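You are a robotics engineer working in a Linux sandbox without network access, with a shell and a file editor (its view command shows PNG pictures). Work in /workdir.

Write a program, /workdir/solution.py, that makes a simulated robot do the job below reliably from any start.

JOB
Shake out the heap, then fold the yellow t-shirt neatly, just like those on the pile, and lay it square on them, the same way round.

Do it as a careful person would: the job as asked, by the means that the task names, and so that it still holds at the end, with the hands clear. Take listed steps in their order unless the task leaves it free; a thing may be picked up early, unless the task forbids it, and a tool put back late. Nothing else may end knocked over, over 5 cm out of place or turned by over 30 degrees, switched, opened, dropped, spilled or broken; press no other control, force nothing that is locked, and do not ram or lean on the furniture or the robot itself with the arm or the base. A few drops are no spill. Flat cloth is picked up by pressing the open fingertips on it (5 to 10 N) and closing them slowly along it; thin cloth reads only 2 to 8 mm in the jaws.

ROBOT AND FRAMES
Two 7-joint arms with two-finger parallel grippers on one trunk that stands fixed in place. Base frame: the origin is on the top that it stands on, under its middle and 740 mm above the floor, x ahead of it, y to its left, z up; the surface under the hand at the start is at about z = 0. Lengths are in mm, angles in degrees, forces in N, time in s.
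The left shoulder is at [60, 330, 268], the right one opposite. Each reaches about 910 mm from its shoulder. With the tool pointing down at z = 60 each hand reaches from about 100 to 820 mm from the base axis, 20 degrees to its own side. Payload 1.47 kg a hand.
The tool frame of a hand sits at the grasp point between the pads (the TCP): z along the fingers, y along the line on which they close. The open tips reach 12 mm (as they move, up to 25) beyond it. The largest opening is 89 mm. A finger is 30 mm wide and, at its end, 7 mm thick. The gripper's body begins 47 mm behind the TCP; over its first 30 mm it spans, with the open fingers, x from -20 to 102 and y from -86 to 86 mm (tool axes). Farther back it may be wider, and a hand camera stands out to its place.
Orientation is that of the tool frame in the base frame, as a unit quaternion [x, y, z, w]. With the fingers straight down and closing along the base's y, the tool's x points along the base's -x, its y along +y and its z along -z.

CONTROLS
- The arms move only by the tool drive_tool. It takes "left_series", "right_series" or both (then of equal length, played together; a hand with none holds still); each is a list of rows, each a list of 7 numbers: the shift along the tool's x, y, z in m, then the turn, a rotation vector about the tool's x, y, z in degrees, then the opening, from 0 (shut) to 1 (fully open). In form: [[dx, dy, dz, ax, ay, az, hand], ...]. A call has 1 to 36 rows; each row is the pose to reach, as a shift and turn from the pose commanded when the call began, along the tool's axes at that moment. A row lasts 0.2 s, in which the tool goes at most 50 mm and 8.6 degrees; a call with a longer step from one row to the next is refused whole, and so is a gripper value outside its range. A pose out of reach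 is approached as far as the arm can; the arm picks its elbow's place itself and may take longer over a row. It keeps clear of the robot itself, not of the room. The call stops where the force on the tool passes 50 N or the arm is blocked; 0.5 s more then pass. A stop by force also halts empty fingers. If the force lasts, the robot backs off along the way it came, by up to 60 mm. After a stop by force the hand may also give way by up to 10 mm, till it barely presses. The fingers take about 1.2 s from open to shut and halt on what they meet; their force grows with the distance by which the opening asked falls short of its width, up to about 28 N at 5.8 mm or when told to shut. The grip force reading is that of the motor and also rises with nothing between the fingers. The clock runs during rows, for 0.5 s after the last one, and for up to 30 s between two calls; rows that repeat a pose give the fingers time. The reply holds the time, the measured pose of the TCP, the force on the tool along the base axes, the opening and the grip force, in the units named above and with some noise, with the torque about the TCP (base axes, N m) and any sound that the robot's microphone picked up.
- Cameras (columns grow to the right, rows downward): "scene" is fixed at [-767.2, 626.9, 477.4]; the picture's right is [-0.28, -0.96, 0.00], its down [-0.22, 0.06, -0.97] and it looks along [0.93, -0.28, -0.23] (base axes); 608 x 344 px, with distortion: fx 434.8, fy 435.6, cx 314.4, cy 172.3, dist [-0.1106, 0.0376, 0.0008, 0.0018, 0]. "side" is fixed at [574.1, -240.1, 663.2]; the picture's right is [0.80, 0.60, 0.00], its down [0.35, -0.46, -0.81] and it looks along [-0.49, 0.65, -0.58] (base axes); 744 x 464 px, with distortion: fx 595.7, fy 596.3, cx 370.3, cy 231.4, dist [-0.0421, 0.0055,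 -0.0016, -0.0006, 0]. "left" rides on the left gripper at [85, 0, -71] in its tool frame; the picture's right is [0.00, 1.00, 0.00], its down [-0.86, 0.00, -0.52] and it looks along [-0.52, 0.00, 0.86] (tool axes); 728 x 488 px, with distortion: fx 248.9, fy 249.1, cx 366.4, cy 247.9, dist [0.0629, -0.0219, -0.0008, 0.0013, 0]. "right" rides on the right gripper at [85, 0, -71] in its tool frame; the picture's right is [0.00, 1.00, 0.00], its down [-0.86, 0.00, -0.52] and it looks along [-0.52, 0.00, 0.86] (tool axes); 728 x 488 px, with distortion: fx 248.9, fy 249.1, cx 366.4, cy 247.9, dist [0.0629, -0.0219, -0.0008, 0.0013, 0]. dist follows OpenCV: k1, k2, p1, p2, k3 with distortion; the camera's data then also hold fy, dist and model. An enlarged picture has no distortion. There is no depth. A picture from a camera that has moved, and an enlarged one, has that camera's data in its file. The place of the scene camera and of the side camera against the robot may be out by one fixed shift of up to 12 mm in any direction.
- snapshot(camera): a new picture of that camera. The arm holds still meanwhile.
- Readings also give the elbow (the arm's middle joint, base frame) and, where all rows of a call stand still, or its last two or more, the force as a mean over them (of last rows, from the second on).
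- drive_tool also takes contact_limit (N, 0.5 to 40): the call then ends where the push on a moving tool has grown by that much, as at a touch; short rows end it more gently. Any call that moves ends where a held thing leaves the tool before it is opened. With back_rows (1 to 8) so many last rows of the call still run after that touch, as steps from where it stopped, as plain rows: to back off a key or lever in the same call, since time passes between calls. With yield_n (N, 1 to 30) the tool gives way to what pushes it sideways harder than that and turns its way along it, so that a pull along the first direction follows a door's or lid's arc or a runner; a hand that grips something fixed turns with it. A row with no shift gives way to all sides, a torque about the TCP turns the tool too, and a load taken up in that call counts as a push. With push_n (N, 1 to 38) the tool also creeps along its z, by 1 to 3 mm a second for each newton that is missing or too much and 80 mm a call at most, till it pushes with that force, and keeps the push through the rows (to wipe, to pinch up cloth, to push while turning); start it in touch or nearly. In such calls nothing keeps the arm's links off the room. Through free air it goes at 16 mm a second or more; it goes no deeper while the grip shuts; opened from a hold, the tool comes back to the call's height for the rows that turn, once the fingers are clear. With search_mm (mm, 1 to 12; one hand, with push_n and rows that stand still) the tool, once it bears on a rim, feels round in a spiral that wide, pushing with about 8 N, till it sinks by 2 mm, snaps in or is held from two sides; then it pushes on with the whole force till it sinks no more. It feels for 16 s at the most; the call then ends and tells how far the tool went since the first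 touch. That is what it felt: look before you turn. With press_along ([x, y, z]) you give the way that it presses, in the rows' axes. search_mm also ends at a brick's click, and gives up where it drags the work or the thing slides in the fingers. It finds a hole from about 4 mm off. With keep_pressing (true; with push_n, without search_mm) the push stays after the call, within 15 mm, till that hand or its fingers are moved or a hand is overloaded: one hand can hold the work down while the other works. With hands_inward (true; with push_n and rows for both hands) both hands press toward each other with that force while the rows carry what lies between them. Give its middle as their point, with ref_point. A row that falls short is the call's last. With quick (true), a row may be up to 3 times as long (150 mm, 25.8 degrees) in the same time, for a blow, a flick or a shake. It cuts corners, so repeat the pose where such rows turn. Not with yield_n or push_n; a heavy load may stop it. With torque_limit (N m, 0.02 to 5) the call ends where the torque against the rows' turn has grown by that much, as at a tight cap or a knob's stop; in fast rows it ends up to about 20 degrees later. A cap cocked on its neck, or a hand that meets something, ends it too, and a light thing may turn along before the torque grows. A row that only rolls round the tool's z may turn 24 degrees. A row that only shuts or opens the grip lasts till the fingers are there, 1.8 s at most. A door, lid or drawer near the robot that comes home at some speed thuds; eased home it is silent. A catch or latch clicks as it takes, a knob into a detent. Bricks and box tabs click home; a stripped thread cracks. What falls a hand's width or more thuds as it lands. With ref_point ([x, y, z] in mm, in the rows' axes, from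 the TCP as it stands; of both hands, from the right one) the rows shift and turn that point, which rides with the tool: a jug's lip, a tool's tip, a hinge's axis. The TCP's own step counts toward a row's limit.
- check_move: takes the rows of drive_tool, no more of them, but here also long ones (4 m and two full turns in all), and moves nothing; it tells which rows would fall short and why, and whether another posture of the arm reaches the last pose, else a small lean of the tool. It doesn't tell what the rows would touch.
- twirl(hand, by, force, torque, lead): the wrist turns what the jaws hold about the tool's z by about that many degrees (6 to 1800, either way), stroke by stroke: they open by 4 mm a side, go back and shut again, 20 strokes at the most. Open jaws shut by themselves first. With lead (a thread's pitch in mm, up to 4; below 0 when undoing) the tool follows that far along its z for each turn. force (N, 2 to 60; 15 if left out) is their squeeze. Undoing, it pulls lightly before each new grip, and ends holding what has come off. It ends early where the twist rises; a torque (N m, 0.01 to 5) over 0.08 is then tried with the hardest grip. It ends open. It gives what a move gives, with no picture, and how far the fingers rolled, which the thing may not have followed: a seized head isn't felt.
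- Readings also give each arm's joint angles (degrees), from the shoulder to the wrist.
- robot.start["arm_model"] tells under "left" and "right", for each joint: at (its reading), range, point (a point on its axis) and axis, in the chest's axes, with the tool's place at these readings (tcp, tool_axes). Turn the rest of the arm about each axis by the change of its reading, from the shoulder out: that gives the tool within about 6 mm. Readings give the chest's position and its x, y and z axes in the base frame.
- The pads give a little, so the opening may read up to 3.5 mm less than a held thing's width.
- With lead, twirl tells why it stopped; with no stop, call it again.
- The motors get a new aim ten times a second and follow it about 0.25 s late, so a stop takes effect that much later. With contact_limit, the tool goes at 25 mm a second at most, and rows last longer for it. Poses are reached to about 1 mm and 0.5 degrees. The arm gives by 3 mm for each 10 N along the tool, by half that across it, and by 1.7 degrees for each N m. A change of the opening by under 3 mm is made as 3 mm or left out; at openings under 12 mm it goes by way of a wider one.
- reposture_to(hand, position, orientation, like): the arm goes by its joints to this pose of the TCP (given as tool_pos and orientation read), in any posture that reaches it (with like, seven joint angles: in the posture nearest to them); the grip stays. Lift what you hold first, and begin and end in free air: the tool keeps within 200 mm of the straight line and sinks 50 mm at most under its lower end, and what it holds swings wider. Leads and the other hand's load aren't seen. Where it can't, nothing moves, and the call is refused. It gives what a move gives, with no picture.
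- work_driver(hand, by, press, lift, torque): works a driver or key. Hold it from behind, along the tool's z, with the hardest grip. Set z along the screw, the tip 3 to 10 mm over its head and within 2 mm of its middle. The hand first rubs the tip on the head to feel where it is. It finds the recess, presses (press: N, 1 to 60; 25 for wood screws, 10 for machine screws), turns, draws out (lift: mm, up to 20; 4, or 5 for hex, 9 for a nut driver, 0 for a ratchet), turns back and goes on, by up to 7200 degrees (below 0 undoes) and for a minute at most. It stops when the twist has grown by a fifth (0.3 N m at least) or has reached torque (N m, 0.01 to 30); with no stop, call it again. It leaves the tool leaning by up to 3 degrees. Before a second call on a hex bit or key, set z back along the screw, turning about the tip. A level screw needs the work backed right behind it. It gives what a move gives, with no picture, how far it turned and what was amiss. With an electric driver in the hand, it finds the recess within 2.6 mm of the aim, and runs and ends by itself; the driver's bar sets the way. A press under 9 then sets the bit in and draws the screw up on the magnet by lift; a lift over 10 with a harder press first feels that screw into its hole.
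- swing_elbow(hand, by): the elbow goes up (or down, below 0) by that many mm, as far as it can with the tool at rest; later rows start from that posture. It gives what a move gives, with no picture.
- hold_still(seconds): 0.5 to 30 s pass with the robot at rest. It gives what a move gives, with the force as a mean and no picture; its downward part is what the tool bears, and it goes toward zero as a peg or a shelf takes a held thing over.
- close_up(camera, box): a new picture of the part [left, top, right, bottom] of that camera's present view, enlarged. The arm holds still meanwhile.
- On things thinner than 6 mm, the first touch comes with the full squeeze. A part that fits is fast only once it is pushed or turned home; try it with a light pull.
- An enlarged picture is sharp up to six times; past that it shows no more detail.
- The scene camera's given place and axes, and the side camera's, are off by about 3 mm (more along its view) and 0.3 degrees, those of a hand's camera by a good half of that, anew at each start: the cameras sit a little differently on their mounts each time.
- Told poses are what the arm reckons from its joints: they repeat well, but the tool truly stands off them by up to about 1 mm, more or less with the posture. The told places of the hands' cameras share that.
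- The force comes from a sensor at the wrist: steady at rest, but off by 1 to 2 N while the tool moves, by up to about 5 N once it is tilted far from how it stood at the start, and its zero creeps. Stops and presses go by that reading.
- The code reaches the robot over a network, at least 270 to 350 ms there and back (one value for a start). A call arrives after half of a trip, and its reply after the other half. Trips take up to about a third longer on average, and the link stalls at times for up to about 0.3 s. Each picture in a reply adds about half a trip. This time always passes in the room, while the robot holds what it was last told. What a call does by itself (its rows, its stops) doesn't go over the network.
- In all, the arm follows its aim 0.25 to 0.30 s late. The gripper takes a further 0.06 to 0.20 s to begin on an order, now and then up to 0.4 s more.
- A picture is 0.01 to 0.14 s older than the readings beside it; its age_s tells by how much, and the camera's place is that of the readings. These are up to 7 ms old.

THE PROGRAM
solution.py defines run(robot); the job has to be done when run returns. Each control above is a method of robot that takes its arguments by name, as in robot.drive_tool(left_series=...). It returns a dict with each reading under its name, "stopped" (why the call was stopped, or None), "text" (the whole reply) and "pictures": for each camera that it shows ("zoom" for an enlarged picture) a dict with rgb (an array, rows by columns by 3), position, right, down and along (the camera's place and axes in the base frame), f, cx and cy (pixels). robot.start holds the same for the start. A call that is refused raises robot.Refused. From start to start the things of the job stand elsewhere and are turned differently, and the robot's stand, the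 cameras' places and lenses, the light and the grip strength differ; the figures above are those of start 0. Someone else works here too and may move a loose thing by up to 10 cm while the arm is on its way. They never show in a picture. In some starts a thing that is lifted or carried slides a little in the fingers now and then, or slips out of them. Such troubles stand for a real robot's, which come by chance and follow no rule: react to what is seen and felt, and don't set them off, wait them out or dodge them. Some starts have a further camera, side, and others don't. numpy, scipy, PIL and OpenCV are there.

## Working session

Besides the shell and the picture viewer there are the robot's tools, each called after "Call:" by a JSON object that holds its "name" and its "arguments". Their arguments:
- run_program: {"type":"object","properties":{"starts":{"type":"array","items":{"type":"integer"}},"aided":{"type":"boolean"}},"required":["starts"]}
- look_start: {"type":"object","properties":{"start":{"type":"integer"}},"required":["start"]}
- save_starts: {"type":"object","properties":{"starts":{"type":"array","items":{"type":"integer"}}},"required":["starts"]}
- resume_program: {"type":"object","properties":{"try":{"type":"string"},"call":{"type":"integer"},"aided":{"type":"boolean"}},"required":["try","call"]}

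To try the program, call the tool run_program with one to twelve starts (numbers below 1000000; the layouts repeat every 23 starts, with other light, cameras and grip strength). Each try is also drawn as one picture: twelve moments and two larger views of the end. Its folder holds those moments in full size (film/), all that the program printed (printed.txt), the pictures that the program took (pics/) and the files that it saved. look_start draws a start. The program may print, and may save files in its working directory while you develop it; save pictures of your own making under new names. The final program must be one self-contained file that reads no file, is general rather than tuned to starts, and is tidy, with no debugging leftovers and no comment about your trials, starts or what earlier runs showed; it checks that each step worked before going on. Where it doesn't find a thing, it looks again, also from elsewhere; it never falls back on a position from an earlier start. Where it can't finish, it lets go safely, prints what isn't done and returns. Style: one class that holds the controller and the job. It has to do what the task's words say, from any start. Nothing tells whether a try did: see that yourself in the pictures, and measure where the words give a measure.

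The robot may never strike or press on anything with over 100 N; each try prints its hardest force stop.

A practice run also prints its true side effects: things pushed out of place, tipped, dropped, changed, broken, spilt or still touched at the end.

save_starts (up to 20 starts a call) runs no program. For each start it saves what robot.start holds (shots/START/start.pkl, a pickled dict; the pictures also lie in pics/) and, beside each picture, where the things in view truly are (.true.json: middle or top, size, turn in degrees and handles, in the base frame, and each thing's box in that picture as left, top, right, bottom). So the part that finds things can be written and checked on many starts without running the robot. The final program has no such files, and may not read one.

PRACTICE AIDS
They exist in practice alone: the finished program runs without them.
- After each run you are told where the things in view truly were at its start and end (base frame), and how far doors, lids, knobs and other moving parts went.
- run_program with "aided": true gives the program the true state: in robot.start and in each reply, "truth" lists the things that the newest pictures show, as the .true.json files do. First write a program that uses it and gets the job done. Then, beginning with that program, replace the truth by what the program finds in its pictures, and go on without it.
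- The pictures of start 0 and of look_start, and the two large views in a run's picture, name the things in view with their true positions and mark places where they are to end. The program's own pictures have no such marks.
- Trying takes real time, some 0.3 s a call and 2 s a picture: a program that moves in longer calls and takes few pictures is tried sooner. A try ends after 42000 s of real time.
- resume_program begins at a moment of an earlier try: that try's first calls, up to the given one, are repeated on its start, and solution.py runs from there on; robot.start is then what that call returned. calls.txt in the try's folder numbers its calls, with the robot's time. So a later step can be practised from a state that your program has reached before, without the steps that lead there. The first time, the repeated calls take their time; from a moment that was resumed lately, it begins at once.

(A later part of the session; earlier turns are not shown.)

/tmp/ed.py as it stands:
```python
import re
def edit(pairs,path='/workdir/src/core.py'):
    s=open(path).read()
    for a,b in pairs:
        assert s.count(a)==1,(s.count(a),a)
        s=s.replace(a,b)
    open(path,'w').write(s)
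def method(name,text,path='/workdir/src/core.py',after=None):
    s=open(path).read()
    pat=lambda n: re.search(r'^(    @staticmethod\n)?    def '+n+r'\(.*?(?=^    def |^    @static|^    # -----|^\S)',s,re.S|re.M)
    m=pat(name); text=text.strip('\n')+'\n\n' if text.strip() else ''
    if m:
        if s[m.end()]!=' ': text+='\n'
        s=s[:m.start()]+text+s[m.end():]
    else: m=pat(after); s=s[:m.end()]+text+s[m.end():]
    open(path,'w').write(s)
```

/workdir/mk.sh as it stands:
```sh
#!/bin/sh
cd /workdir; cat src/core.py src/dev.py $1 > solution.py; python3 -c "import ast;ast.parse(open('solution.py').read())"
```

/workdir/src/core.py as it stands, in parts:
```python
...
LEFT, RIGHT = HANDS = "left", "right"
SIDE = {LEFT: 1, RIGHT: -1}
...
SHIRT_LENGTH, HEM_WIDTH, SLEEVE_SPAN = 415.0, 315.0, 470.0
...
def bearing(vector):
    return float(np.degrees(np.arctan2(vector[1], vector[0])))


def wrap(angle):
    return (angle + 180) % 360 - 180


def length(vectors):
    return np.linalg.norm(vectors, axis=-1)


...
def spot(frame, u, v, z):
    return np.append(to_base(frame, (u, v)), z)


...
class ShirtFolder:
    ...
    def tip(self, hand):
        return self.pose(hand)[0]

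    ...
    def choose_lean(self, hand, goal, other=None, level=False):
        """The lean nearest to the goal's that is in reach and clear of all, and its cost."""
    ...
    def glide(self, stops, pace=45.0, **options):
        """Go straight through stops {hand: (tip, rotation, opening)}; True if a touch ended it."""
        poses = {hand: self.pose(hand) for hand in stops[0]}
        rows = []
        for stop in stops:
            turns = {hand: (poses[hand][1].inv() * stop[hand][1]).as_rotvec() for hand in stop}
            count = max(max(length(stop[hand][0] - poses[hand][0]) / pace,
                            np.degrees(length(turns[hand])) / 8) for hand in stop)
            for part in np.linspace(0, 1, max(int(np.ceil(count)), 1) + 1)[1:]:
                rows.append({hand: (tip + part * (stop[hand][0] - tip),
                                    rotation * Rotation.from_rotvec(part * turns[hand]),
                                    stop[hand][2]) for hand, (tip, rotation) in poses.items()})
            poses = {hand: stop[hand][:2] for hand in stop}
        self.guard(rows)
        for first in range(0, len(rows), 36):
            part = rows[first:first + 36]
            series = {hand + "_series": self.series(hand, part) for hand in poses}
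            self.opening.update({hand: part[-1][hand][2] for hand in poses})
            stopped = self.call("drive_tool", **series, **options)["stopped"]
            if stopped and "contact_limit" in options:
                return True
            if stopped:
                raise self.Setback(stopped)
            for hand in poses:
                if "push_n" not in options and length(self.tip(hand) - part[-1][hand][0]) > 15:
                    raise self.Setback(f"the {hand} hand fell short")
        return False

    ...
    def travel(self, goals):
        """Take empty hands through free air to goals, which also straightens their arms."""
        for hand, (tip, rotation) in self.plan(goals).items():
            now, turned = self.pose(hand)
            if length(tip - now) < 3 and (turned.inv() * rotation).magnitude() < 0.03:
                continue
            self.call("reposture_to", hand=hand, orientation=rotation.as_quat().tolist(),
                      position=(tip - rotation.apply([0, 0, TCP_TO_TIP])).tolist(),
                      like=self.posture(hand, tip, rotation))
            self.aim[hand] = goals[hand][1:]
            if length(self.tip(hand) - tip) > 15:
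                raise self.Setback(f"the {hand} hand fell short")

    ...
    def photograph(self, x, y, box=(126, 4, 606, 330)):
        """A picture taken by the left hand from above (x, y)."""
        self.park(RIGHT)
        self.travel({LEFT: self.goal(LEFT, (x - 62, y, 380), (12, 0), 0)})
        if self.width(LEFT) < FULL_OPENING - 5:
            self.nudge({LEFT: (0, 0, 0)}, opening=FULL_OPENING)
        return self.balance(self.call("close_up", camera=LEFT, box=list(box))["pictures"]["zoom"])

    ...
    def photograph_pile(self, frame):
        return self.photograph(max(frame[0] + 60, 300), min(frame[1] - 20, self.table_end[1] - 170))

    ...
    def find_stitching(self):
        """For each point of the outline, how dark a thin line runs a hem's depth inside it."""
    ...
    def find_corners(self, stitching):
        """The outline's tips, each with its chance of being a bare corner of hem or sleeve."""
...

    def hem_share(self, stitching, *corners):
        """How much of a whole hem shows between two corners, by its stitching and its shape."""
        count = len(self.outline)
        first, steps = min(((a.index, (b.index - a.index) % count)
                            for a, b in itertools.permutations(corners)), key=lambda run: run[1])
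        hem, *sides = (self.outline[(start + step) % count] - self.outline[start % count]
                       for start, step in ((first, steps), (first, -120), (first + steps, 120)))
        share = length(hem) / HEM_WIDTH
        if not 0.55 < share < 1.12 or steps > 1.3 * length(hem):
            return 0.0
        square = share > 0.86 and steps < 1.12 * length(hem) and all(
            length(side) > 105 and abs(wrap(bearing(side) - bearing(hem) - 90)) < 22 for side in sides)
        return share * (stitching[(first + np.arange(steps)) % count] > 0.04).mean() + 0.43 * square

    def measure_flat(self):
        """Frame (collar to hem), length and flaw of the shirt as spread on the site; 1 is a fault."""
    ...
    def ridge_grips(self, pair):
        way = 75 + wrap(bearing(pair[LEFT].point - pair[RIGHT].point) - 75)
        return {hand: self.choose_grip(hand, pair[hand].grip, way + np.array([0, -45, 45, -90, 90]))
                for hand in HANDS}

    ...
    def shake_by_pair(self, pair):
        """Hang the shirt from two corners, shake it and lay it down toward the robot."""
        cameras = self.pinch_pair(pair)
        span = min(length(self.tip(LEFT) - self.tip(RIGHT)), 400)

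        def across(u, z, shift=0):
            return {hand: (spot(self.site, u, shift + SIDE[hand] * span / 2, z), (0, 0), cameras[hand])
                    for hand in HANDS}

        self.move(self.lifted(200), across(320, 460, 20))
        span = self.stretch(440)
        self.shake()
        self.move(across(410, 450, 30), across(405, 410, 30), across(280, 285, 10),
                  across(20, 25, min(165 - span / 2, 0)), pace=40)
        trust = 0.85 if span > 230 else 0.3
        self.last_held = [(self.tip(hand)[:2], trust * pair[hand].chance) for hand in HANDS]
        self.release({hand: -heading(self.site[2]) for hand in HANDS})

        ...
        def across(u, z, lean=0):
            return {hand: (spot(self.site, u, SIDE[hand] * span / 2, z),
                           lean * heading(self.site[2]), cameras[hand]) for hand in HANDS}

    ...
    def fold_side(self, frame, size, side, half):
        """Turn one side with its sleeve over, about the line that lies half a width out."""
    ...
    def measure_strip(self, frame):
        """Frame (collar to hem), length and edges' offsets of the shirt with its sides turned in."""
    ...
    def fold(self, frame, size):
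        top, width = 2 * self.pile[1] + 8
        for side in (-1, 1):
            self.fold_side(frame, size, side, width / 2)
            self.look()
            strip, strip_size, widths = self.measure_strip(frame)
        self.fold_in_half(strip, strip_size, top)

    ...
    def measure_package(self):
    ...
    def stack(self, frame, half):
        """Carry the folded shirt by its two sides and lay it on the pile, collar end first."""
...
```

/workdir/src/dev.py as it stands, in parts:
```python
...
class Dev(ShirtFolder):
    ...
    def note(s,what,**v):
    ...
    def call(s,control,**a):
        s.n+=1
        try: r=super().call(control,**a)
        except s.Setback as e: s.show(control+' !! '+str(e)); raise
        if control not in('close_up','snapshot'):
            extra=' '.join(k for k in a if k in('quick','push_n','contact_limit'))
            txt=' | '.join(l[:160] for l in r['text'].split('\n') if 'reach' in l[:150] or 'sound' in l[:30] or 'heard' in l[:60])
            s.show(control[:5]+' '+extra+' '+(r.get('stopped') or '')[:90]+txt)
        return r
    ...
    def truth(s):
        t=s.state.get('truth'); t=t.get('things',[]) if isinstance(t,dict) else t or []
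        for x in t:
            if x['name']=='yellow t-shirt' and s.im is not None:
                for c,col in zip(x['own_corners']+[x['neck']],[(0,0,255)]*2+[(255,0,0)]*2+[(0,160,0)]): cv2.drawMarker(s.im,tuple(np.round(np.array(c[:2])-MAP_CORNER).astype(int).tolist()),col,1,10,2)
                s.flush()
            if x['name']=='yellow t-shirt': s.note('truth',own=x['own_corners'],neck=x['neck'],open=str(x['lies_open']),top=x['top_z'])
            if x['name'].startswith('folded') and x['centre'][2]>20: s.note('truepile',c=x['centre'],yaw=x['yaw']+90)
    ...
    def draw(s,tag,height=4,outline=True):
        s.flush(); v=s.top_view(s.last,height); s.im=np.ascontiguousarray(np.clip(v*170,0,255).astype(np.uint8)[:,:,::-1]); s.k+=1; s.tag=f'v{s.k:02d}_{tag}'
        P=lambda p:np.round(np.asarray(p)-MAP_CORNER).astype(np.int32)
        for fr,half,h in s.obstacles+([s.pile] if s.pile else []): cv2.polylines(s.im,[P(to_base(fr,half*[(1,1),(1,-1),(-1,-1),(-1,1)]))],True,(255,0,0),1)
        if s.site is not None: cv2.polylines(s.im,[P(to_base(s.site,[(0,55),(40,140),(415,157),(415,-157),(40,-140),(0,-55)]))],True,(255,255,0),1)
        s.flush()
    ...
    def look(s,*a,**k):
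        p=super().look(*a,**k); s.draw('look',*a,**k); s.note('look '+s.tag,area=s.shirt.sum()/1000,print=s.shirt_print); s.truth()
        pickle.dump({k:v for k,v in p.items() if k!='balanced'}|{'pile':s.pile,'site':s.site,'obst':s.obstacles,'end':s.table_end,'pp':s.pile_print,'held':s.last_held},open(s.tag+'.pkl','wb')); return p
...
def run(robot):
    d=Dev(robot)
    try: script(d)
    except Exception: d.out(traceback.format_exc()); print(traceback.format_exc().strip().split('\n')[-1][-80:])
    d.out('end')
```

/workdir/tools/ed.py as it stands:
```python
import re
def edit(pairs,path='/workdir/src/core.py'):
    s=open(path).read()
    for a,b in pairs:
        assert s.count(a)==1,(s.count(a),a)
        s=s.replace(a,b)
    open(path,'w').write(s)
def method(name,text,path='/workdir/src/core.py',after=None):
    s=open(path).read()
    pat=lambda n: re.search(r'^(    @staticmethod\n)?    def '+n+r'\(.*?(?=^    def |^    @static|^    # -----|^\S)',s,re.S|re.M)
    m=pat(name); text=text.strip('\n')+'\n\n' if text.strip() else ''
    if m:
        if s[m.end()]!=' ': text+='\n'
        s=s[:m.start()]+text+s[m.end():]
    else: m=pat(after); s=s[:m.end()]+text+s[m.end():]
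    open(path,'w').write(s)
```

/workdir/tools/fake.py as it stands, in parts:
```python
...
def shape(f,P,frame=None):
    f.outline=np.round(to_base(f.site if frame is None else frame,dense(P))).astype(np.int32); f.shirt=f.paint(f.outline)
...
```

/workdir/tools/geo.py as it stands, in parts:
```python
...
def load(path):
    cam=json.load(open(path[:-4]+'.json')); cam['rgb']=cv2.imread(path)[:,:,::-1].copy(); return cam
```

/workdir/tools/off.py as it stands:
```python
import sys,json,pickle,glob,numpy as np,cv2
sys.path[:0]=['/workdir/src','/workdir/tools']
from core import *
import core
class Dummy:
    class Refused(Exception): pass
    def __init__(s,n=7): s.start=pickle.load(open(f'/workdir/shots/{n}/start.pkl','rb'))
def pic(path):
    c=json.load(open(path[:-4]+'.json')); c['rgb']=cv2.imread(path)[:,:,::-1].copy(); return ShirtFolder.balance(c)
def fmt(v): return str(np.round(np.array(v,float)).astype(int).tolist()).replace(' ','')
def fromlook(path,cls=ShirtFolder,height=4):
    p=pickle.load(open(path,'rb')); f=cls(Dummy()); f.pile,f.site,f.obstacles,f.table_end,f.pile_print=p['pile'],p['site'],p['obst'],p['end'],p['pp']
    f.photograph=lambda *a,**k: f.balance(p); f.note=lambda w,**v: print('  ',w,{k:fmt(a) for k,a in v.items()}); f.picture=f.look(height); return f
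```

View /workdir/viz/a.jpg

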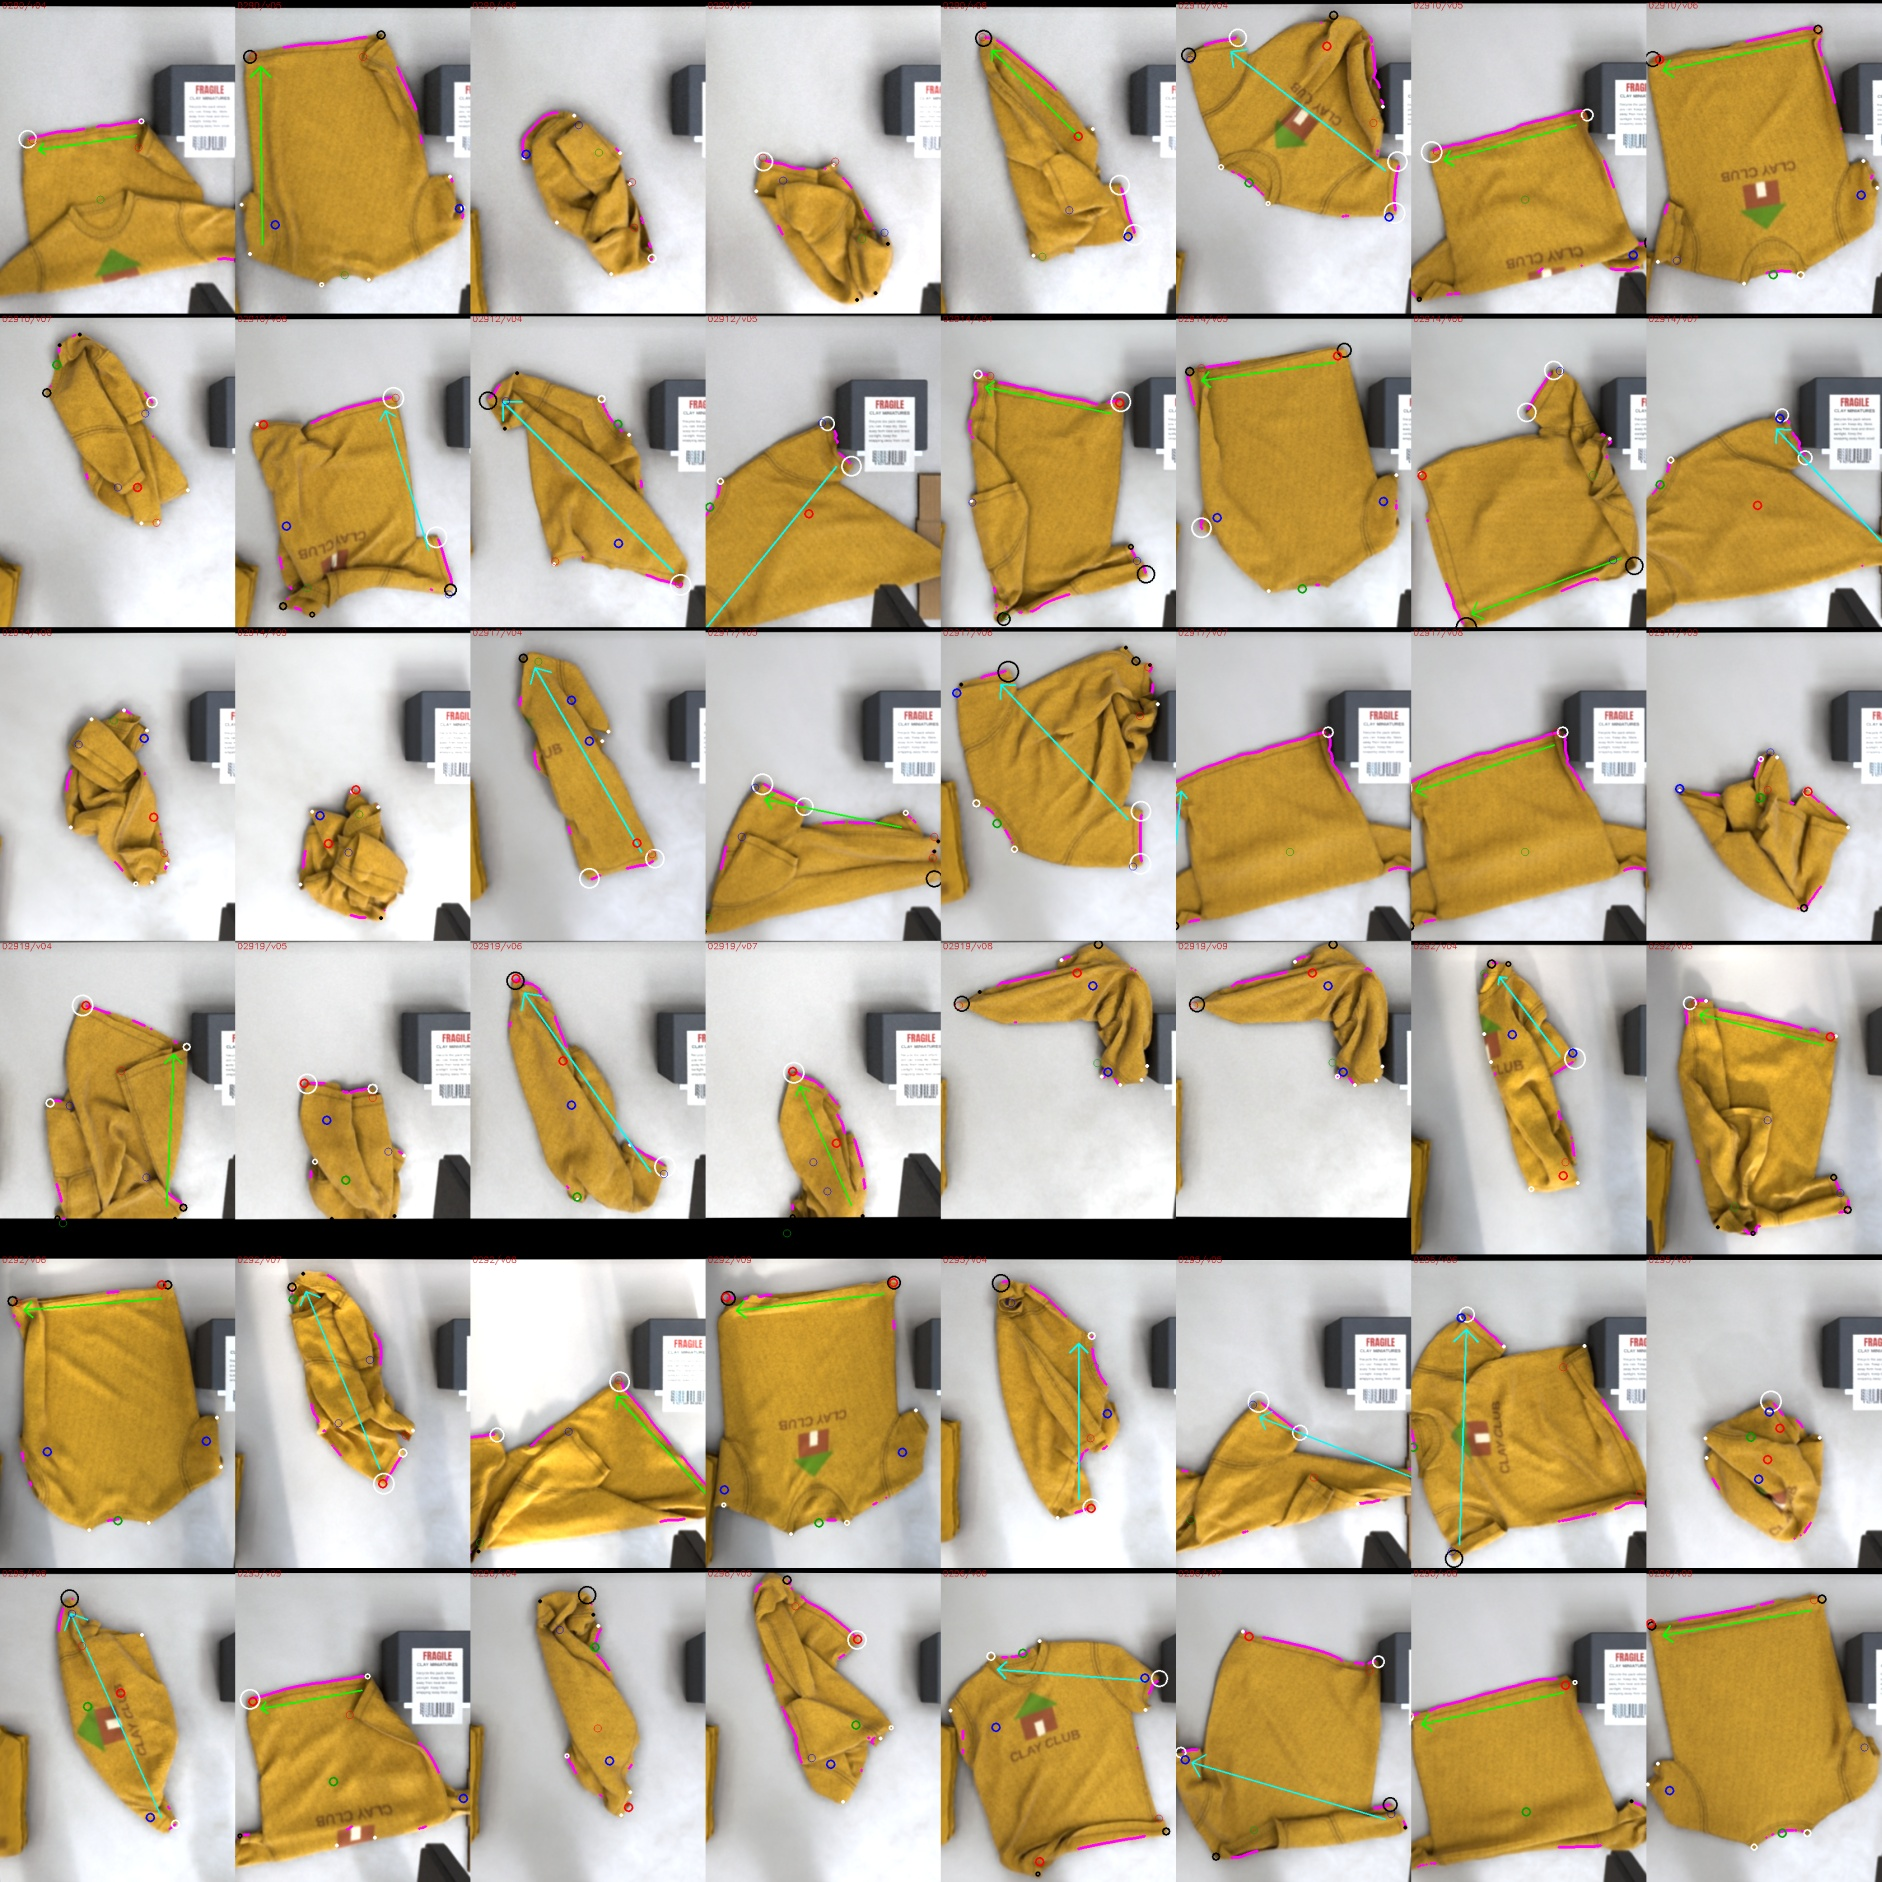

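```bash
cd /workdir; cat > /tmp/e1.py <<'E'
import sys; sys.path.insert(0,'/workdir/tools')
from ed import *
method('hem_share','''
    def hem_share(self, stitching, *corners):
        """The share of a whole hem that shows along the outline between two corners."""
        count = len(self.outline)
        first, steps = min(((a.index, (b.index - a.index) % count)
                            for a, b in itertools.permutations(corners)), key=lambda run: run[1])
        span = length(corners[0].point - corners[1].point)
        if not 0.55 < span / HEM_WIDTH < 1.12 or steps > 1.3 * span:
            return 0.0
        return (stitching[(first + np.arange(steps)) % count] > 0.04).mean() * span / HEM_WIDTH
''')
edit([("""            return {hand: (spot(self.site, u, shift + SIDE[hand] * span / 2, z), (0, 0), cameras[hand])
                    for hand in HANDS}
""","""            sides = {LEFT: min(shift + span / 2, u + 75 + 100 * (u < 100)), RIGHT: shift - span / 2}
            return {hand: (spot(self.site, u, v, z), (0, 0), cameras[hand]) for hand, v in sides.items()}
""".replace("min(shift + span / 2, u + 75 + 100 * (u < 100))","min(shift + span / 2, 165 + u / 4)")),
("across(20, 25, min(165 - span / 2, 0)), pace=40)","across(np.interp(span, (330, 420), (20, 95)), 25), pace=40)"),
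("across(280, 285, 10)","across(280, 285, 20)")])
E
python3 /tmp/e1.py; cat > /tmp/d.py <<'E'
import sys; sys.path.insert(0,'/workdir/tools')
from off import *
for path in sys.argv[1:]:
    f=fromlook(path); f.last_held=pickle.load(open(path,'rb'))['held']; st=f.find_stitching(); C=f.find_corners(st); print(path)
    for l,r in itertools.permutations(C,2):
        sh=f.hem_share(st,l,r)
        if sh>0.2 and abs(wrap(bearing(l.point-r.point)-75))<100: print(fmt(l.point),fmt(r.point),round(sh,2),[(fmt(g[0]),round(g[2]),fmt(f.choose_lean(h,g,level=True)[0]),round(f.choose_lean(h,g,level=True)[1])) for h,g in f.ridge_grips({LEFT:l,RIGHT:r}).items()])
E
python3 /tmp/d.py runs/029_start6/v0[678]*pkl runs/029_start17/v07*pkl runs/029_start5/v0[69]*pkl runs/029_start10/v05*pkl
```

```text
runs/029_start6/v06_look.pkl
[163,372] [239,143] 0.36 [('[189,380,0]', 153, '[-30,15]', 49), ('[249,168,0]', 108, '[0,0]', 15)]
runs/029_start6/v07_look.pkl
[596,394] [542,152] 0.57 [('[570,386,0]', 77, '[0,0]', 15), ('[520,169,0]', 77, '[25,-25]', 177)]
runs/029_start6/v08_look.pkl
[444,447] [505,150] 0.77 [('[430,423,0]', 102, '[0,0]', 15), ('[487,171,0]', 102, '[5,-15]', 58)]
runs/029_start17/v07_look.pkl
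[522,147] [329,-38] 0.31 [('[500,163,0]', 89, '[0,-30]', 77), ('[319,-13,0]', -1, '[0,0]', 72)]
[522,147] [280,-21] 0.39 [('[500,163,0]', 80, '[-5,-30]', 96), ('[302,-5,0]', 35, '[0,0]', 72)]
[421,436] [522,147] 0.93 [('[416,409,0]', 109, '[0,0]', 15), ('[500,163,0]', 109, '[20,-25]', 101)]
runs/029_start5/v06_look.pkl
[546,54] [265,-67] 0.28 [('[523,68,0]', 68, '[-10,-30]', 106), ('[282,-46,0]', 68, '[0,0]', 15)]
[602,264] [546,54] 0.21 [('[575,265,0]', 75, '[0,0]', 15), ('[523,68,0]', 75, '[0,-25]', 88)]
runs/029_start5/v09_look.pkl
[516,72] [273,-131] 0.21 [('[491,82,0]', 85, '[0,-10]', 27), ('[293,-113,0]', -5, '[0,0]', 72)]
[475,282] [516,72] 0.65 [('[458,262,0]', 101, '[0,0]', 15), ('[491,82,0]', 101, '[0,-10]', 29)]
runs/029_start10/v05_look.pkl
[504,148] [276,30] 0.21 [('[486,168,0]', -63, '[15,-30]', 72), ('[263,53,0]', 72, '[0,0]', 15)]
[438,426] [504,148] 0.86 [('[423,403,0]', 103, '[0,0]', 15), ('[486,168,0]', 103, '[10,-20]', 58)]
```

```bash
cd /workdir; cat >> src/dev.py <<'E'
def load(d,path):
    p=pickle.load(open('/workdir/runs/'+path+'_look.pkl','rb')); d.pile,d.site,d.obstacles,d.table_end,d.pile_print,d.last_held=p['pile'],p['site'],p['obst'],p['end'],p['pp'],p['held']
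E
cat > src/t2.py <<'E'
def script(d):
    load(d,'029_start6/v09'); d.look(); fr,size,flaw=d.measure_flat()
    d.fold(fr,size); fr,half,mark=d.measure_package(); d.stack(fr,half); d.photograph_pile(d.pile[0]); d.draw('end',50,False); d.truth()
E
./mk.sh src/t2.py; tail -3 runs/029_start6/calls.txt
```

```text
114 294.0 s reposture_to
115 296.7 s reposture_to
116 297.0 s close_up
```

Call:
{"name": "resume_program", "arguments": {"try": "029_start6", "call": 116, "aided": true}}

```text
start 6: the program ran to its end; ended at 367 s after 30 calls; force stops 0; side effects: none; picture: runs/030_start6/film.png
truly, at the start (base frame, mm): yellow t-shirt middle [263.0, 307.0, 28.0], its own corners (two of the hem, then the upper outer ends) [[198.0, 317.0, 2.0], [237.0, 234.0, 2.0], [271.0, 211.0, 1.0], [209.0, 383.0, 1.0]], the middle of its top edge [365.0, 298.0, 2.0], 20% lying open; address label middle [495.0, 90.0, 75.0], turned -90.0 degrees; folded yellow t-shirt middle [338.0, 601.0, 31.0], turned -90.0 degrees; label feeder middle [521.0, 90.0, 38.0], turned -90.0 degrees; folded yellow t-shirt middle [343.0, 600.0, 10.0], turned -90.0 degrees; brown carton left top flap middle [382.0, -75.0, 8.0], turned to 0.0 degrees (shut 90.0, open 0.0); brown carton left wall middle [295.0, -75.0, 8.0], turned to 2.0 degrees (shut 90.0, open 0.0); brown carton front top flap middle [386.0, -105.0, 2.0], turned to 0.0 degrees (shut 90.0, open 0.0); brown carton middle [295.0, -105.0, 2.0], turned -90.0 degrees; brown carton left bottom flap middle [208.0, -75.0, 8.0], turned to 0.0 degrees (shut 90.0, open 0.0); brown carton front bottom flap middle [204.0, -105.0, 2.0], turned to 0.0 degrees (shut 90.0, open 0.0)
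truly, at the end (base frame, mm): yellow t-shirt middle [433.0, 286.0, 11.0], its own corners (two of the hem, then the upper outer ends) [[635.0, 384.0, 16.0], [631.0, 288.0, 18.0], [370.0, 243.0, 11.0], [349.0, 253.0, 30.0]], the middle of its top edge [247.0, 240.0, 2.0], 42% lying open; address label middle [495.0, 90.0, 75.0], turned -90.0 degrees; label feeder middle [521.0, 90.0, 38.0], turned -90.0 degrees; brown carton left top flap middle [382.0, -75.0, 8.0], turned to 0.0 degrees (shut 90.0, open 0.0); brown carton left wall middle [295.0, -75.0, 8.0], turned to 2.0 degrees (shut 90.0, open 0.0); brown carton front top flap middle [386.0, -105.0, 2.0], turned to 0.0 degrees (shut 90.0, open 0.0); brown carton middle [295.0, -105.0, 2.0], turned -90.0 degrees; brown carton left bottom flap middle [208.0, -75.0, 8.0], turned to 0.0 degrees (shut 90.0, open 0.0); folded yellow t-shirt middle [339.0, 605.0, 31.0], turned -91.0 degrees; folded yellow t-shirt middle [343.0, 601.0, 10.0], turned -90.0 degrees; brown carton front bottom flap middle [204.0, -105.0, 2.0], turned to 0.0 degrees (shut 90.0, open 0.0)
truly, parts that move: brown carton left top flap turns from 90 (shut) to 0 (open) degrees: 0 at the start, 0 to 0 on the way, 0 at the end; brown carton left wall turns from 90 (shut) to 0 (open) degrees: 2 at the start, 2 to 2 on the way, 2 at the end; brown carton front top flap turns from 90 (shut) to 0 (open) degrees: 0 at the start, 0 to 0 on the way, 0 at the end; brown carton left bottom flap turns from 90 (shut) to 0 (open) degrees: 0 at the start, 0 to 0 on the way, 0 at the end; brown carton front bottom flap turns from 90 (shut) to 0 (open) degrees: 0 at the start, 0 to 0 on the way, 0 at the end; brown carton back top flap turns from 90 (shut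) to 0 (open) degrees: 0 at the start, 0 to 0 on the way, 0 at the end; brown carton back wall turns from 90 (shut) to 0 (open) degrees: 178 at the start, 178 to 178 on the way, 178 at the end; brown carton back bottom flap turns from 90 (shut) to 0 (open) degrees: 0 at the start, 0 to 0 on the way, 0 at the end
<run_path>.ShirtFolder.Setback: no room for the right hand
```

```bash
cd /workdir; cut -c1-230 runs/030_start6/log.txt | grep -v -E "^  |truepile"; cat > tools/v.py <<'E'
import sys,glob,cv2,numpy as np
# v.py folder [first [scale]] : the looks of one try side by side
fs=sorted(glob.glob(f'/workdir/runs/{sys.argv[1]}/v*.jpg'))[int(sys.argv[2]) if len(sys.argv)>2 else 0:][:8]; k=float(sys.argv[3]) if len(sys.argv)>3 else 0.72
ims=[cv2.resize(cv2.imread(f)[:,40:680],None,fx=k,fy=k,interpolation=cv2.INTER_AREA) for f in fs]
for im,f in zip(ims,fs): cv2.putText(im,f.split('/')[-1][:3],(2,12),0,0.45,(0,0,255),1)
c=min(len(ims),4)
while len(ims)%c: ims.append(ims[0]*0)
cv2.imwrite('/workdir/viz/a.jpg',np.vstack([np.hstack(ims[i:i+c]) for i in range(0,len(ims),c)]),[1,92])
E
python3 tools/v.py 030_start6
```

```text
[1 297s r1] # look v01_look area=133.7 print=0.0
[1 297s r1] # truth own=[[610,500,3],[652,208,4],[389,118,7],[312,466,1]] neck=[236,265,2] open=0.9 top=35.0
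[1 297s r1] # flat frame=[223,268,11] length=419.0 size=0.2 hem=0.0 sides=0.1 neck=0.3 collar=0.1 skew=0.4 slope=0.6 sleeves=-0.2
[1 297s r1] # >> fold_side 
[1 297s r1] # pinch g={l:([638,204,0] [0,0] 56.2) r:([377,107,0] [0,0] 11.2)}
[2 300s r4]   l[524,204,190]t0 F0 w88.8 r[350,-300,300]t0 F1 w88.8 [12,3,3,116,0,61,72] [6,-37,0,134,0,83,6] repos  
[3 303s r6]   l[523,205,190]t0 F0 w88.8 r[377,107,189]t5 F0 w88.8 [12,3,3,116,0,61,72] [50,11,3,107,3,58,41] repos  
[4 305s r9]   l[639,204,96]t5 F1 w35.5 r[378,106,96]t0 F0 w35.3 [14,26,-1,102,-1,47,69] [51,20,3,110,-1,50,44] drive  
[5 307s r18]   l[638,204,6]t0 F1 w35.5 r[377,107,11]t20 F1 w35.3 [13,38,-1,98,1,45,68] [68,24,-12,126,-31,17,75] drive  
[6 309s r45]   l[630,211,4]t0 F5 w5.5 r[375,123,9]t20 F3 w3.1 [13,36,-1,101,1,42,68] [68,26,-11,123,-30,18,75] drive push_n 
[7 312s r106]   l[623,285,15]t36 F10 w4.8 r[346,269,13]t23 F4 w3.1 [-24,36,19,108,39,43,16] [73,63,-2,53,-20,75,68] drive  
[8 315s r147]   l[624,285,17]t36 F3 w22.1 r[346,270,13]t23 F3 w22.3 [-24,36,19,108,38,43,17] [73,62,-2,54,-20,74,68] drive  
[9 318s r170]   l[618,307,54]t36 F1 w22.1 r[341,290,56]t18 F0 w22.3 [-26,31,18,109,38,48,18] [72,52,-1,66,-19,64,69] drive  
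[10 320s r172]   l[618,309,123]t18 F0 w22.1 r[342,291,126]t8 F0 w22.3 [-14,20,11,107,18,52,42] [60,40,8,76,-7,56,58] drive  
[11 322s r174]   l[523,308,190]t0 F0 w88.8 r[342,291,190]t20 F0 w88.8 [-8,0,10,120,0,60,59] [52,29,14,88,3,46,50] drive  
[12 325s r176]   l[523,307,190]t0 F0 w88.8 r[350,-300,300]t0 F1 w88.8 [-8,0,10,120,0,60,59] [6,-37,0,134,0,83,6] repos  
[13 327s r177]   l[417,320,380]t12 F1 w88.8 r[350,-299,300]t0 F0 w88.8 [2,-33,0,121,0,79,2] [6,-37,0,134,0,83,6] repos  
[14 327s r178] # look v02_look area=100.3 print=0.0
[14 327s r178] # truth own=[[610,511,3],[633,288,18],[363,271,11],[312,466,1]] neck=[240,264,2] open=0.7 top=35.0
[14 327s r178] # strip low=-0.2 high=430.2 left=[147,192,203,212,159,159,160,161,162,164,164,165] right=[-74,-76,-77,-77,-79,-79,-79,-79,-76,-69,-72,-65]
[14 327s r178] # >> fold_side 
[14 327s r178] # pinch g={l:([582,493,0] [0,0] 11.2) r:([322,490,0] [0,0] 56.2)}
[15 330s r181]   l[523,492,191]t0 F1 w88.8 r[350,-300,300]t0 F0 w88.8 [-16,5,-4,114,0,61,-9] [6,-37,0,134,0,83,6] repos  
[16 333s r183]   l[523,492,190]t0 F1 w88.8 r[322,490,189]t43 F0 w88.8 [-16,5,-4,114,0,61,-9] [74,57,-2,53,-2,27,18] repos  
[17 336s r185]   l[581,494,95]t0 F1 w36.0 r[322,490,97]t41 F0 w35.5 [-18,22,0,108,0,51,-6] [70,65,4,53,0,20,14] drive  
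[18 338s r193]   l[581,494,7]t0 F0 w36.0 r[322,490,16]t51 F0 w35.5 [-18,31,0,110,0,39,-6] [84,76,-21,57,-1,0,32] drive  
[19 339s r217]   l[585,478,4]t0 F1 w2.9 r[333,486,16]t51 F0 w3.6 [-16,31,0,111,0,39,-4] [82,76,-19,57,-1,-1,31] drive push_n 
[20 345s r297]   l[600,399,12]t35 F2 w2.9 r[360,296,20]t37 F9 w3.6 [19,34,-16,111,-40,44,48] [32,49,34,100,13,11,-19] drive  
[21 348s r343]   l[601,399,12]t35 F2 w21.6 r[360,297,24]t37 F3 w21.6 [19,34,-16,111,-40,45,48] [32,49,34,100,14,11,-19] drive  
[22 351s r371]   l[604,377,56]t36 F0 w21.6 r[366,273,57]t35 F0 w21.6 [21,29,-14,109,-38,51,46] [28,42,35,104,14,16,-18] drive  
[23 352s r375]   l[605,376,127]t19 F1 w21.6 r[365,274,127]t18 F0 w21.6 [11,16,-10,114,-21,47,26] [44,35,19,88,1,44,2] drive  
[24 354s r376]   l[524,377,189]t1 F1 w88.3 r[365,273,191]t10 F1 w88.8 [4,0,-10,120,0,60,5] [50,36,16,74,-5,63,9] drive  
[25 356s r378]   l[524,377,190]t0 F1 w88.3 r[350,-300,301]t0 F0 w88.8 [4,0,-10,120,0,60,5] [6,-37,0,134,0,83,6] repos  
[26 358s r380]   l[417,320,380]t12 F1 w88.3 r[350,-300,301]t0 F0 w88.8 [2,-33,0,121,0,79,2] [6,-37,0,134,0,83,6] repos  
[27 358s r381] # look v03_look area=60.1 print=0.0
[27 358s r381] # truth own=[[635,384,16],[631,288,18],[370,243,11],[349,253,30]] neck=[247,240,2] open=0.4 top=51.0
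[27 358s r381] # strip low=2.8 high=428.4 left=[31,34,38,40,46,53,61,68,74,79,88,96] right=[-100,-101,-101,-100,-99,-97,-93,-89,-83,-73,-73,-65]
[27 358s r381] # >> fold_in_half 
[27 358s r381] # pinch g={l:([235,295,0] [2,-7] 94.4) r:([368,193,0] [-2,7] -55.6)}
[28 362s r383]   l[315,279,189]t7 F0 w88.3 r[350,-300,301]t0 F0 w88.8 [10,-47,-4,158,4,65,100] [6,-37,0,134,0,83,6] repos  
[29 365s r385]   l[315,279,189]t7 F0 w88.3 r[369,194,190]t21 F0 w88.8 [10,-47,-4,158,4,65,100] [38,23,17,94,16,59,101] repos  
[30 367s r387]   l[234,294,96]t14 F1 w39.6 r[368,193,95]t7 F0 w39.1 [8,-43,-6,170,3,65,97] [48,30,11,97,0,50,113] drive  
[30 367s r387] Traceback (most recent call last):
<run_path>.ShirtFolder.Setback: no room for the right hand

[30 367s r387] end
```

View /workdir/viz/a.jpg

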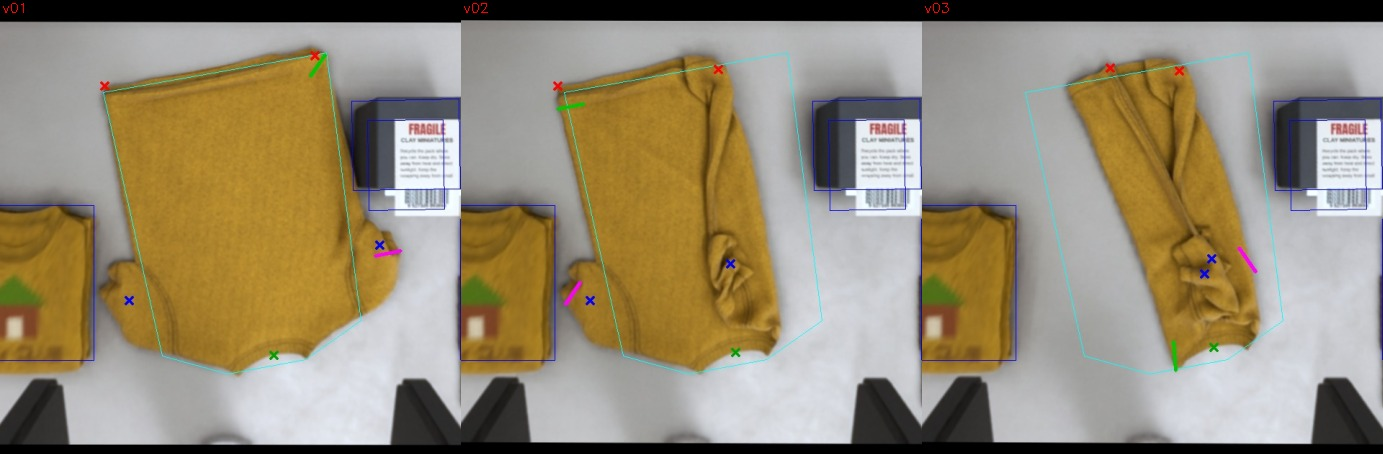

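```bash
cd /workdir; ls runs/030_start6/film runs/030_start6/pics; python3 -c "
import cv2;print(cv2.imread('/workdir/runs/030_start6/film.png').shape)
import glob;print(cv2.imread(sorted(glob.glob('/workdir/runs/030_start6/film/*'))[0]).shape)"; ls exp; grep -l flap exp/*.py
```

```text
runs/030_start6/film:
00_0s.png
01_20s.png
02_51s.png
03_71s.png
04_89s.png
05_115s.png
06_139s.png
07_175s.png
08_212s.png
09_255s.png
10_322s.png
11_367s.png

runs/030_start6/pics:
149_zoom.json
149_zoom.png
150_zoom.json
150_zoom.png
165_zoom.json
165_zoom.png
180_zoom.json
180_zoom.png
(1000, 1280, 3)
(400, 640, 3)
base.py
base2.py
claims
core_v1.py
core_v2.py
e1.py
e10.py
e11.py
e12.py
e13.py
e14.py
e15.py
e16.py
e2.py
e3.py
e4.py
e5.py
e6.py
e7.py
e8.py
e9.py
exp/e10.py
exp/e6.py
exp/e9.py
```

View /workdir/runs/030_start6/film.png

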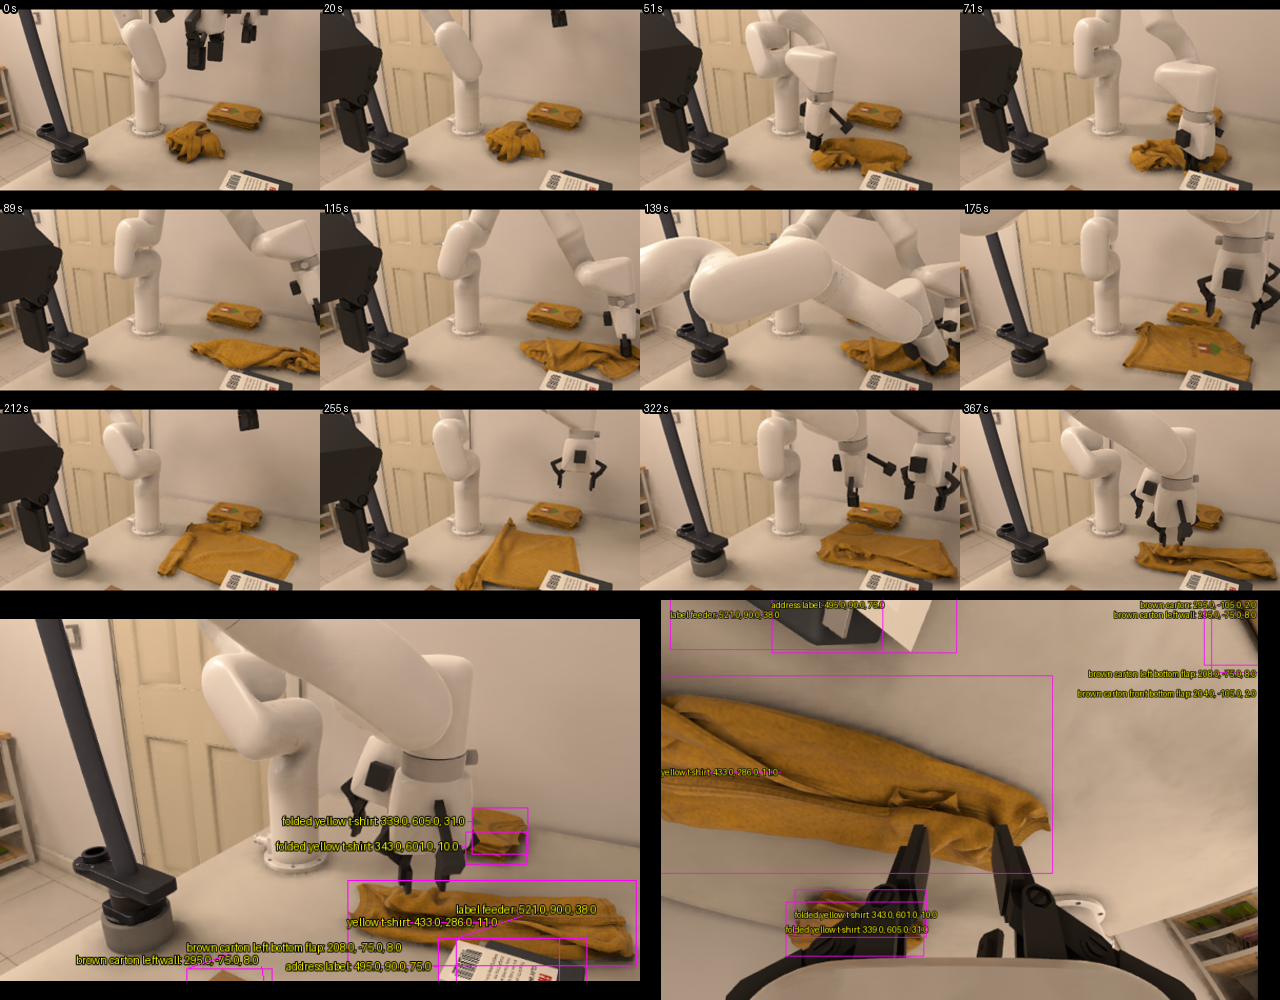

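```bash
cd /workdir; cat >> src/dev.py <<'E'
def filming(d,cams=('left','scene'),split=True,size=170):
    """take pictures after every drive call (and every stop of a move)"""
    call,move=d.call,d.move; d.shots=0; d.film=True
    def shoot():
        d.shots+=1; c=(d.tip(RIGHT)+d.tip(LEFT))/2 if d.focus is None else d.focus; ims=[]
        for cam in cams:
            if cam in HANDS: p=call('close_up',camera=cam,box=[114,60,614,394])['pictures']['zoom']
            else:
                q=d.robot.start['pictures'].get(cam) if not hasattr(d,'cams') else d.cams.get(cam)
                if q is None: d.cams=getattr(d,'cams',{}); q=d.cams[cam]=call('snapshot',camera=cam)['pictures'][cam]
                r=np.array([q['right'],q['down'],q['along']])@(np.array(c)-q['position']); x,y=q['cx']+q['f']*r[0]/r[2],q['cy']+q['f']*r[1]/r[2]; h=q['f']*size/r[2]; H,W=q['rgb'].shape[:2]
                x=np.clip(x,1.5*h,W-1.5*h); y=np.clip(y,h,H-h)
                p=call('close_up',camera=cam,box=[int(max(x-1.5*h,0)),int(max(y-h,0)),int(min(x+1.5*h,W)),int(min(y+h,H))])['pictures']['zoom']
            ims.append(cv2.resize(p['rgb'][:,:,::-1],(390,260),interpolation=cv2.INTER_AREA))
        im=np.ascontiguousarray(np.vstack(ims)); cv2.putText(im,str(d.shots),(3,16),0,0.6,(0,0,255),2); cv2.imwrite(f'f{d.shots:02d}.jpg',im); d.note(f'shot {d.shots}')
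    def call2(control,**a):
        r=call(control,**a)
        if control=='drive_tool' and d.film and min(d.tip(h)[2] for h in HANDS)<185 and (d.held or d.washeld): shoot()
        d.washeld=3 if d.held else max(d.washeld-1,0)
        return r
    def move2(*stops,**k):
        if split and d.film and d.held:
            for s in stops: r=move(s,**k)
            return r
        return move(*stops,**k)
    d.call,d.move,d.washeld,d.focus=call2,move2,0,None
E
cat > tools/f.py <<'E'
import sys,glob,cv2,numpy as np
# f.py folder first count [cols]
fs=sorted(glob.glob(f'/workdir/runs/{sys.argv[1]}/f*.jpg'))[int(sys.argv[2]):][:int(sys.argv[3])]; c=int(sys.argv[4]) if len(sys.argv)>4 else 5
ims=[cv2.imread(f) for f in fs]
while len(ims)%c: ims.append(ims[0]*0)
cv2.imwrite('/workdir/viz/b.jpg',np.vstack([np.hstack(ims[i:i+c]) for i in range(0,len(ims),c)]),[1,92])
E
cat > src/t2.py <<'E'
def script(d):
    load(d,'029_start6/v09'); d.look(); fr,size,flaw=d.measure_flat(); filming(d,size=130); d.focus=spot(fr,150,0,40)
    for side in (-1,1):
        d.fold_side(fr,size,side,94); d.look(); d.measure_strip(fr)
E
./mk.sh src/t2.py
```

```text
(no output)
```

Call:
{"name": "resume_program", "arguments": {"try": "029_start6", "call": 116, "aided": true}}

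```text
start 6: the program ran to its end; ended at 386 s after 74 calls; force stops 0; side effects: none; picture: runs/031_start6/film.png
truly, at the start (base frame, mm): yellow t-shirt middle [263.0, 307.0, 28.0], its own corners (two of the hem, then the upper outer ends) [[198.0, 317.0, 2.0], [237.0, 234.0, 2.0], [271.0, 211.0, 1.0], [209.0, 383.0, 1.0]], the middle of its top edge [365.0, 298.0, 2.0], 20% lying open; address label middle [495.0, 90.0, 75.0], turned -90.0 degrees; folded yellow t-shirt middle [338.0, 601.0, 31.0], turned -90.0 degrees; label feeder middle [521.0, 90.0, 38.0], turned -90.0 degrees; folded yellow t-shirt middle [343.0, 600.0, 10.0], turned -90.0 degrees; brown carton left top flap middle [382.0, -75.0, 8.0], turned to 0.0 degrees (shut 90.0, open 0.0); brown carton left wall middle [295.0, -75.0, 8.0], turned to 2.0 degrees (shut 90.0, open 0.0); brown carton front top flap middle [386.0, -105.0, 2.0], turned to 0.0 degrees (shut 90.0, open 0.0); brown carton middle [295.0, -105.0, 2.0], turned -90.0 degrees; brown carton left bottom flap middle [208.0, -75.0, 8.0], turned to 0.0 degrees (shut 90.0, open 0.0); brown carton front bottom flap middle [204.0, -105.0, 2.0], turned to 0.0 degrees (shut 90.0, open 0.0)
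truly, at the end (base frame, mm): yellow t-shirt middle [435.0, 283.0, 11.0], its own corners (two of the hem, then the upper outer ends) [[602.0, 426.0, 41.0], [633.0, 279.0, 15.0], [369.0, 244.0, 18.0], [344.0, 256.0, 26.0]], the middle of its top edge [248.0, 241.0, 2.0], 43% lying open; brown carton back top flap middle [386.0, -265.0, 11.0], turned to 0.0 degrees (shut 90.0, open 0.0); brown carton back wall middle [295.0, -265.0, 11.0], turned to 178.0 degrees (shut 90.0, open 0.0); brown carton back bottom flap middle [204.0, -265.0, 11.0], turned to 0.0 degrees (shut 90.0, open 0.0); brown carton front top flap middle [386.0, -105.0, 2.0], turned to 0.0 degrees (shut 90.0, open 0.0); brown carton middle [295.0, -105.0, 2.0], turned -90.0 degrees; brown carton left top flap middle [382.0, -75.0, 8.0], turned to 0.0 degrees (shut 90.0, open 0.0); brown carton left wall middle [295.0, -75.0, 8.0], turned to 2.0 degrees (shut 90.0, open 0.0); brown carton front bottom flap middle [204.0, -105.0, 2.0], turned to 0.0 degrees (shut 90.0, open 0.0); address label middle [495.0, 90.0, 75.0], turned -90.0 degrees; brown carton left bottom flap middle [208.0, -75.0, 8.0], turned to 0.0 degrees (shut 90.0, open 0.0); label feeder middle [521.0, 90.0, 38.0], turned -90.0 degrees
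truly, parts that move: brown carton left top flap turns from 90 (shut) to 0 (open) degrees: 0 at the start, 0 to 0 on the way, 0 at the end; brown carton left wall turns from 90 (shut) to 0 (open) degrees: 2 at the start, 2 to 2 on the way, 2 at the end; brown carton front top flap turns from 90 (shut) to 0 (open) degrees: 0 at the start, 0 to 0 on the way, 0 at the end; brown carton left bottom flap turns from 90 (shut) to 0 (open) degrees: 0 at the start, 0 to 0 on the way, 0 at the end; brown carton front bottom flap turns from 90 (shut) to 0 (open) degrees: 0 at the start, 0 to 0 on the way, 0 at the end; brown carton back top flap turns from 90 (shut) to 0 (open) degrees: 0 at the start, 0 to 0 on the way, 0 at the end; brown carton back wall turns from 90 (shut) to 0 (open) degrees: 178 at the start, 178 to 178 on the way, 178 at the end; brown carton back bottom flap turns from 90 (shut) to 0 (open) degrees: 0 at the start, 0 to 0 on the way, 0 at the end
```

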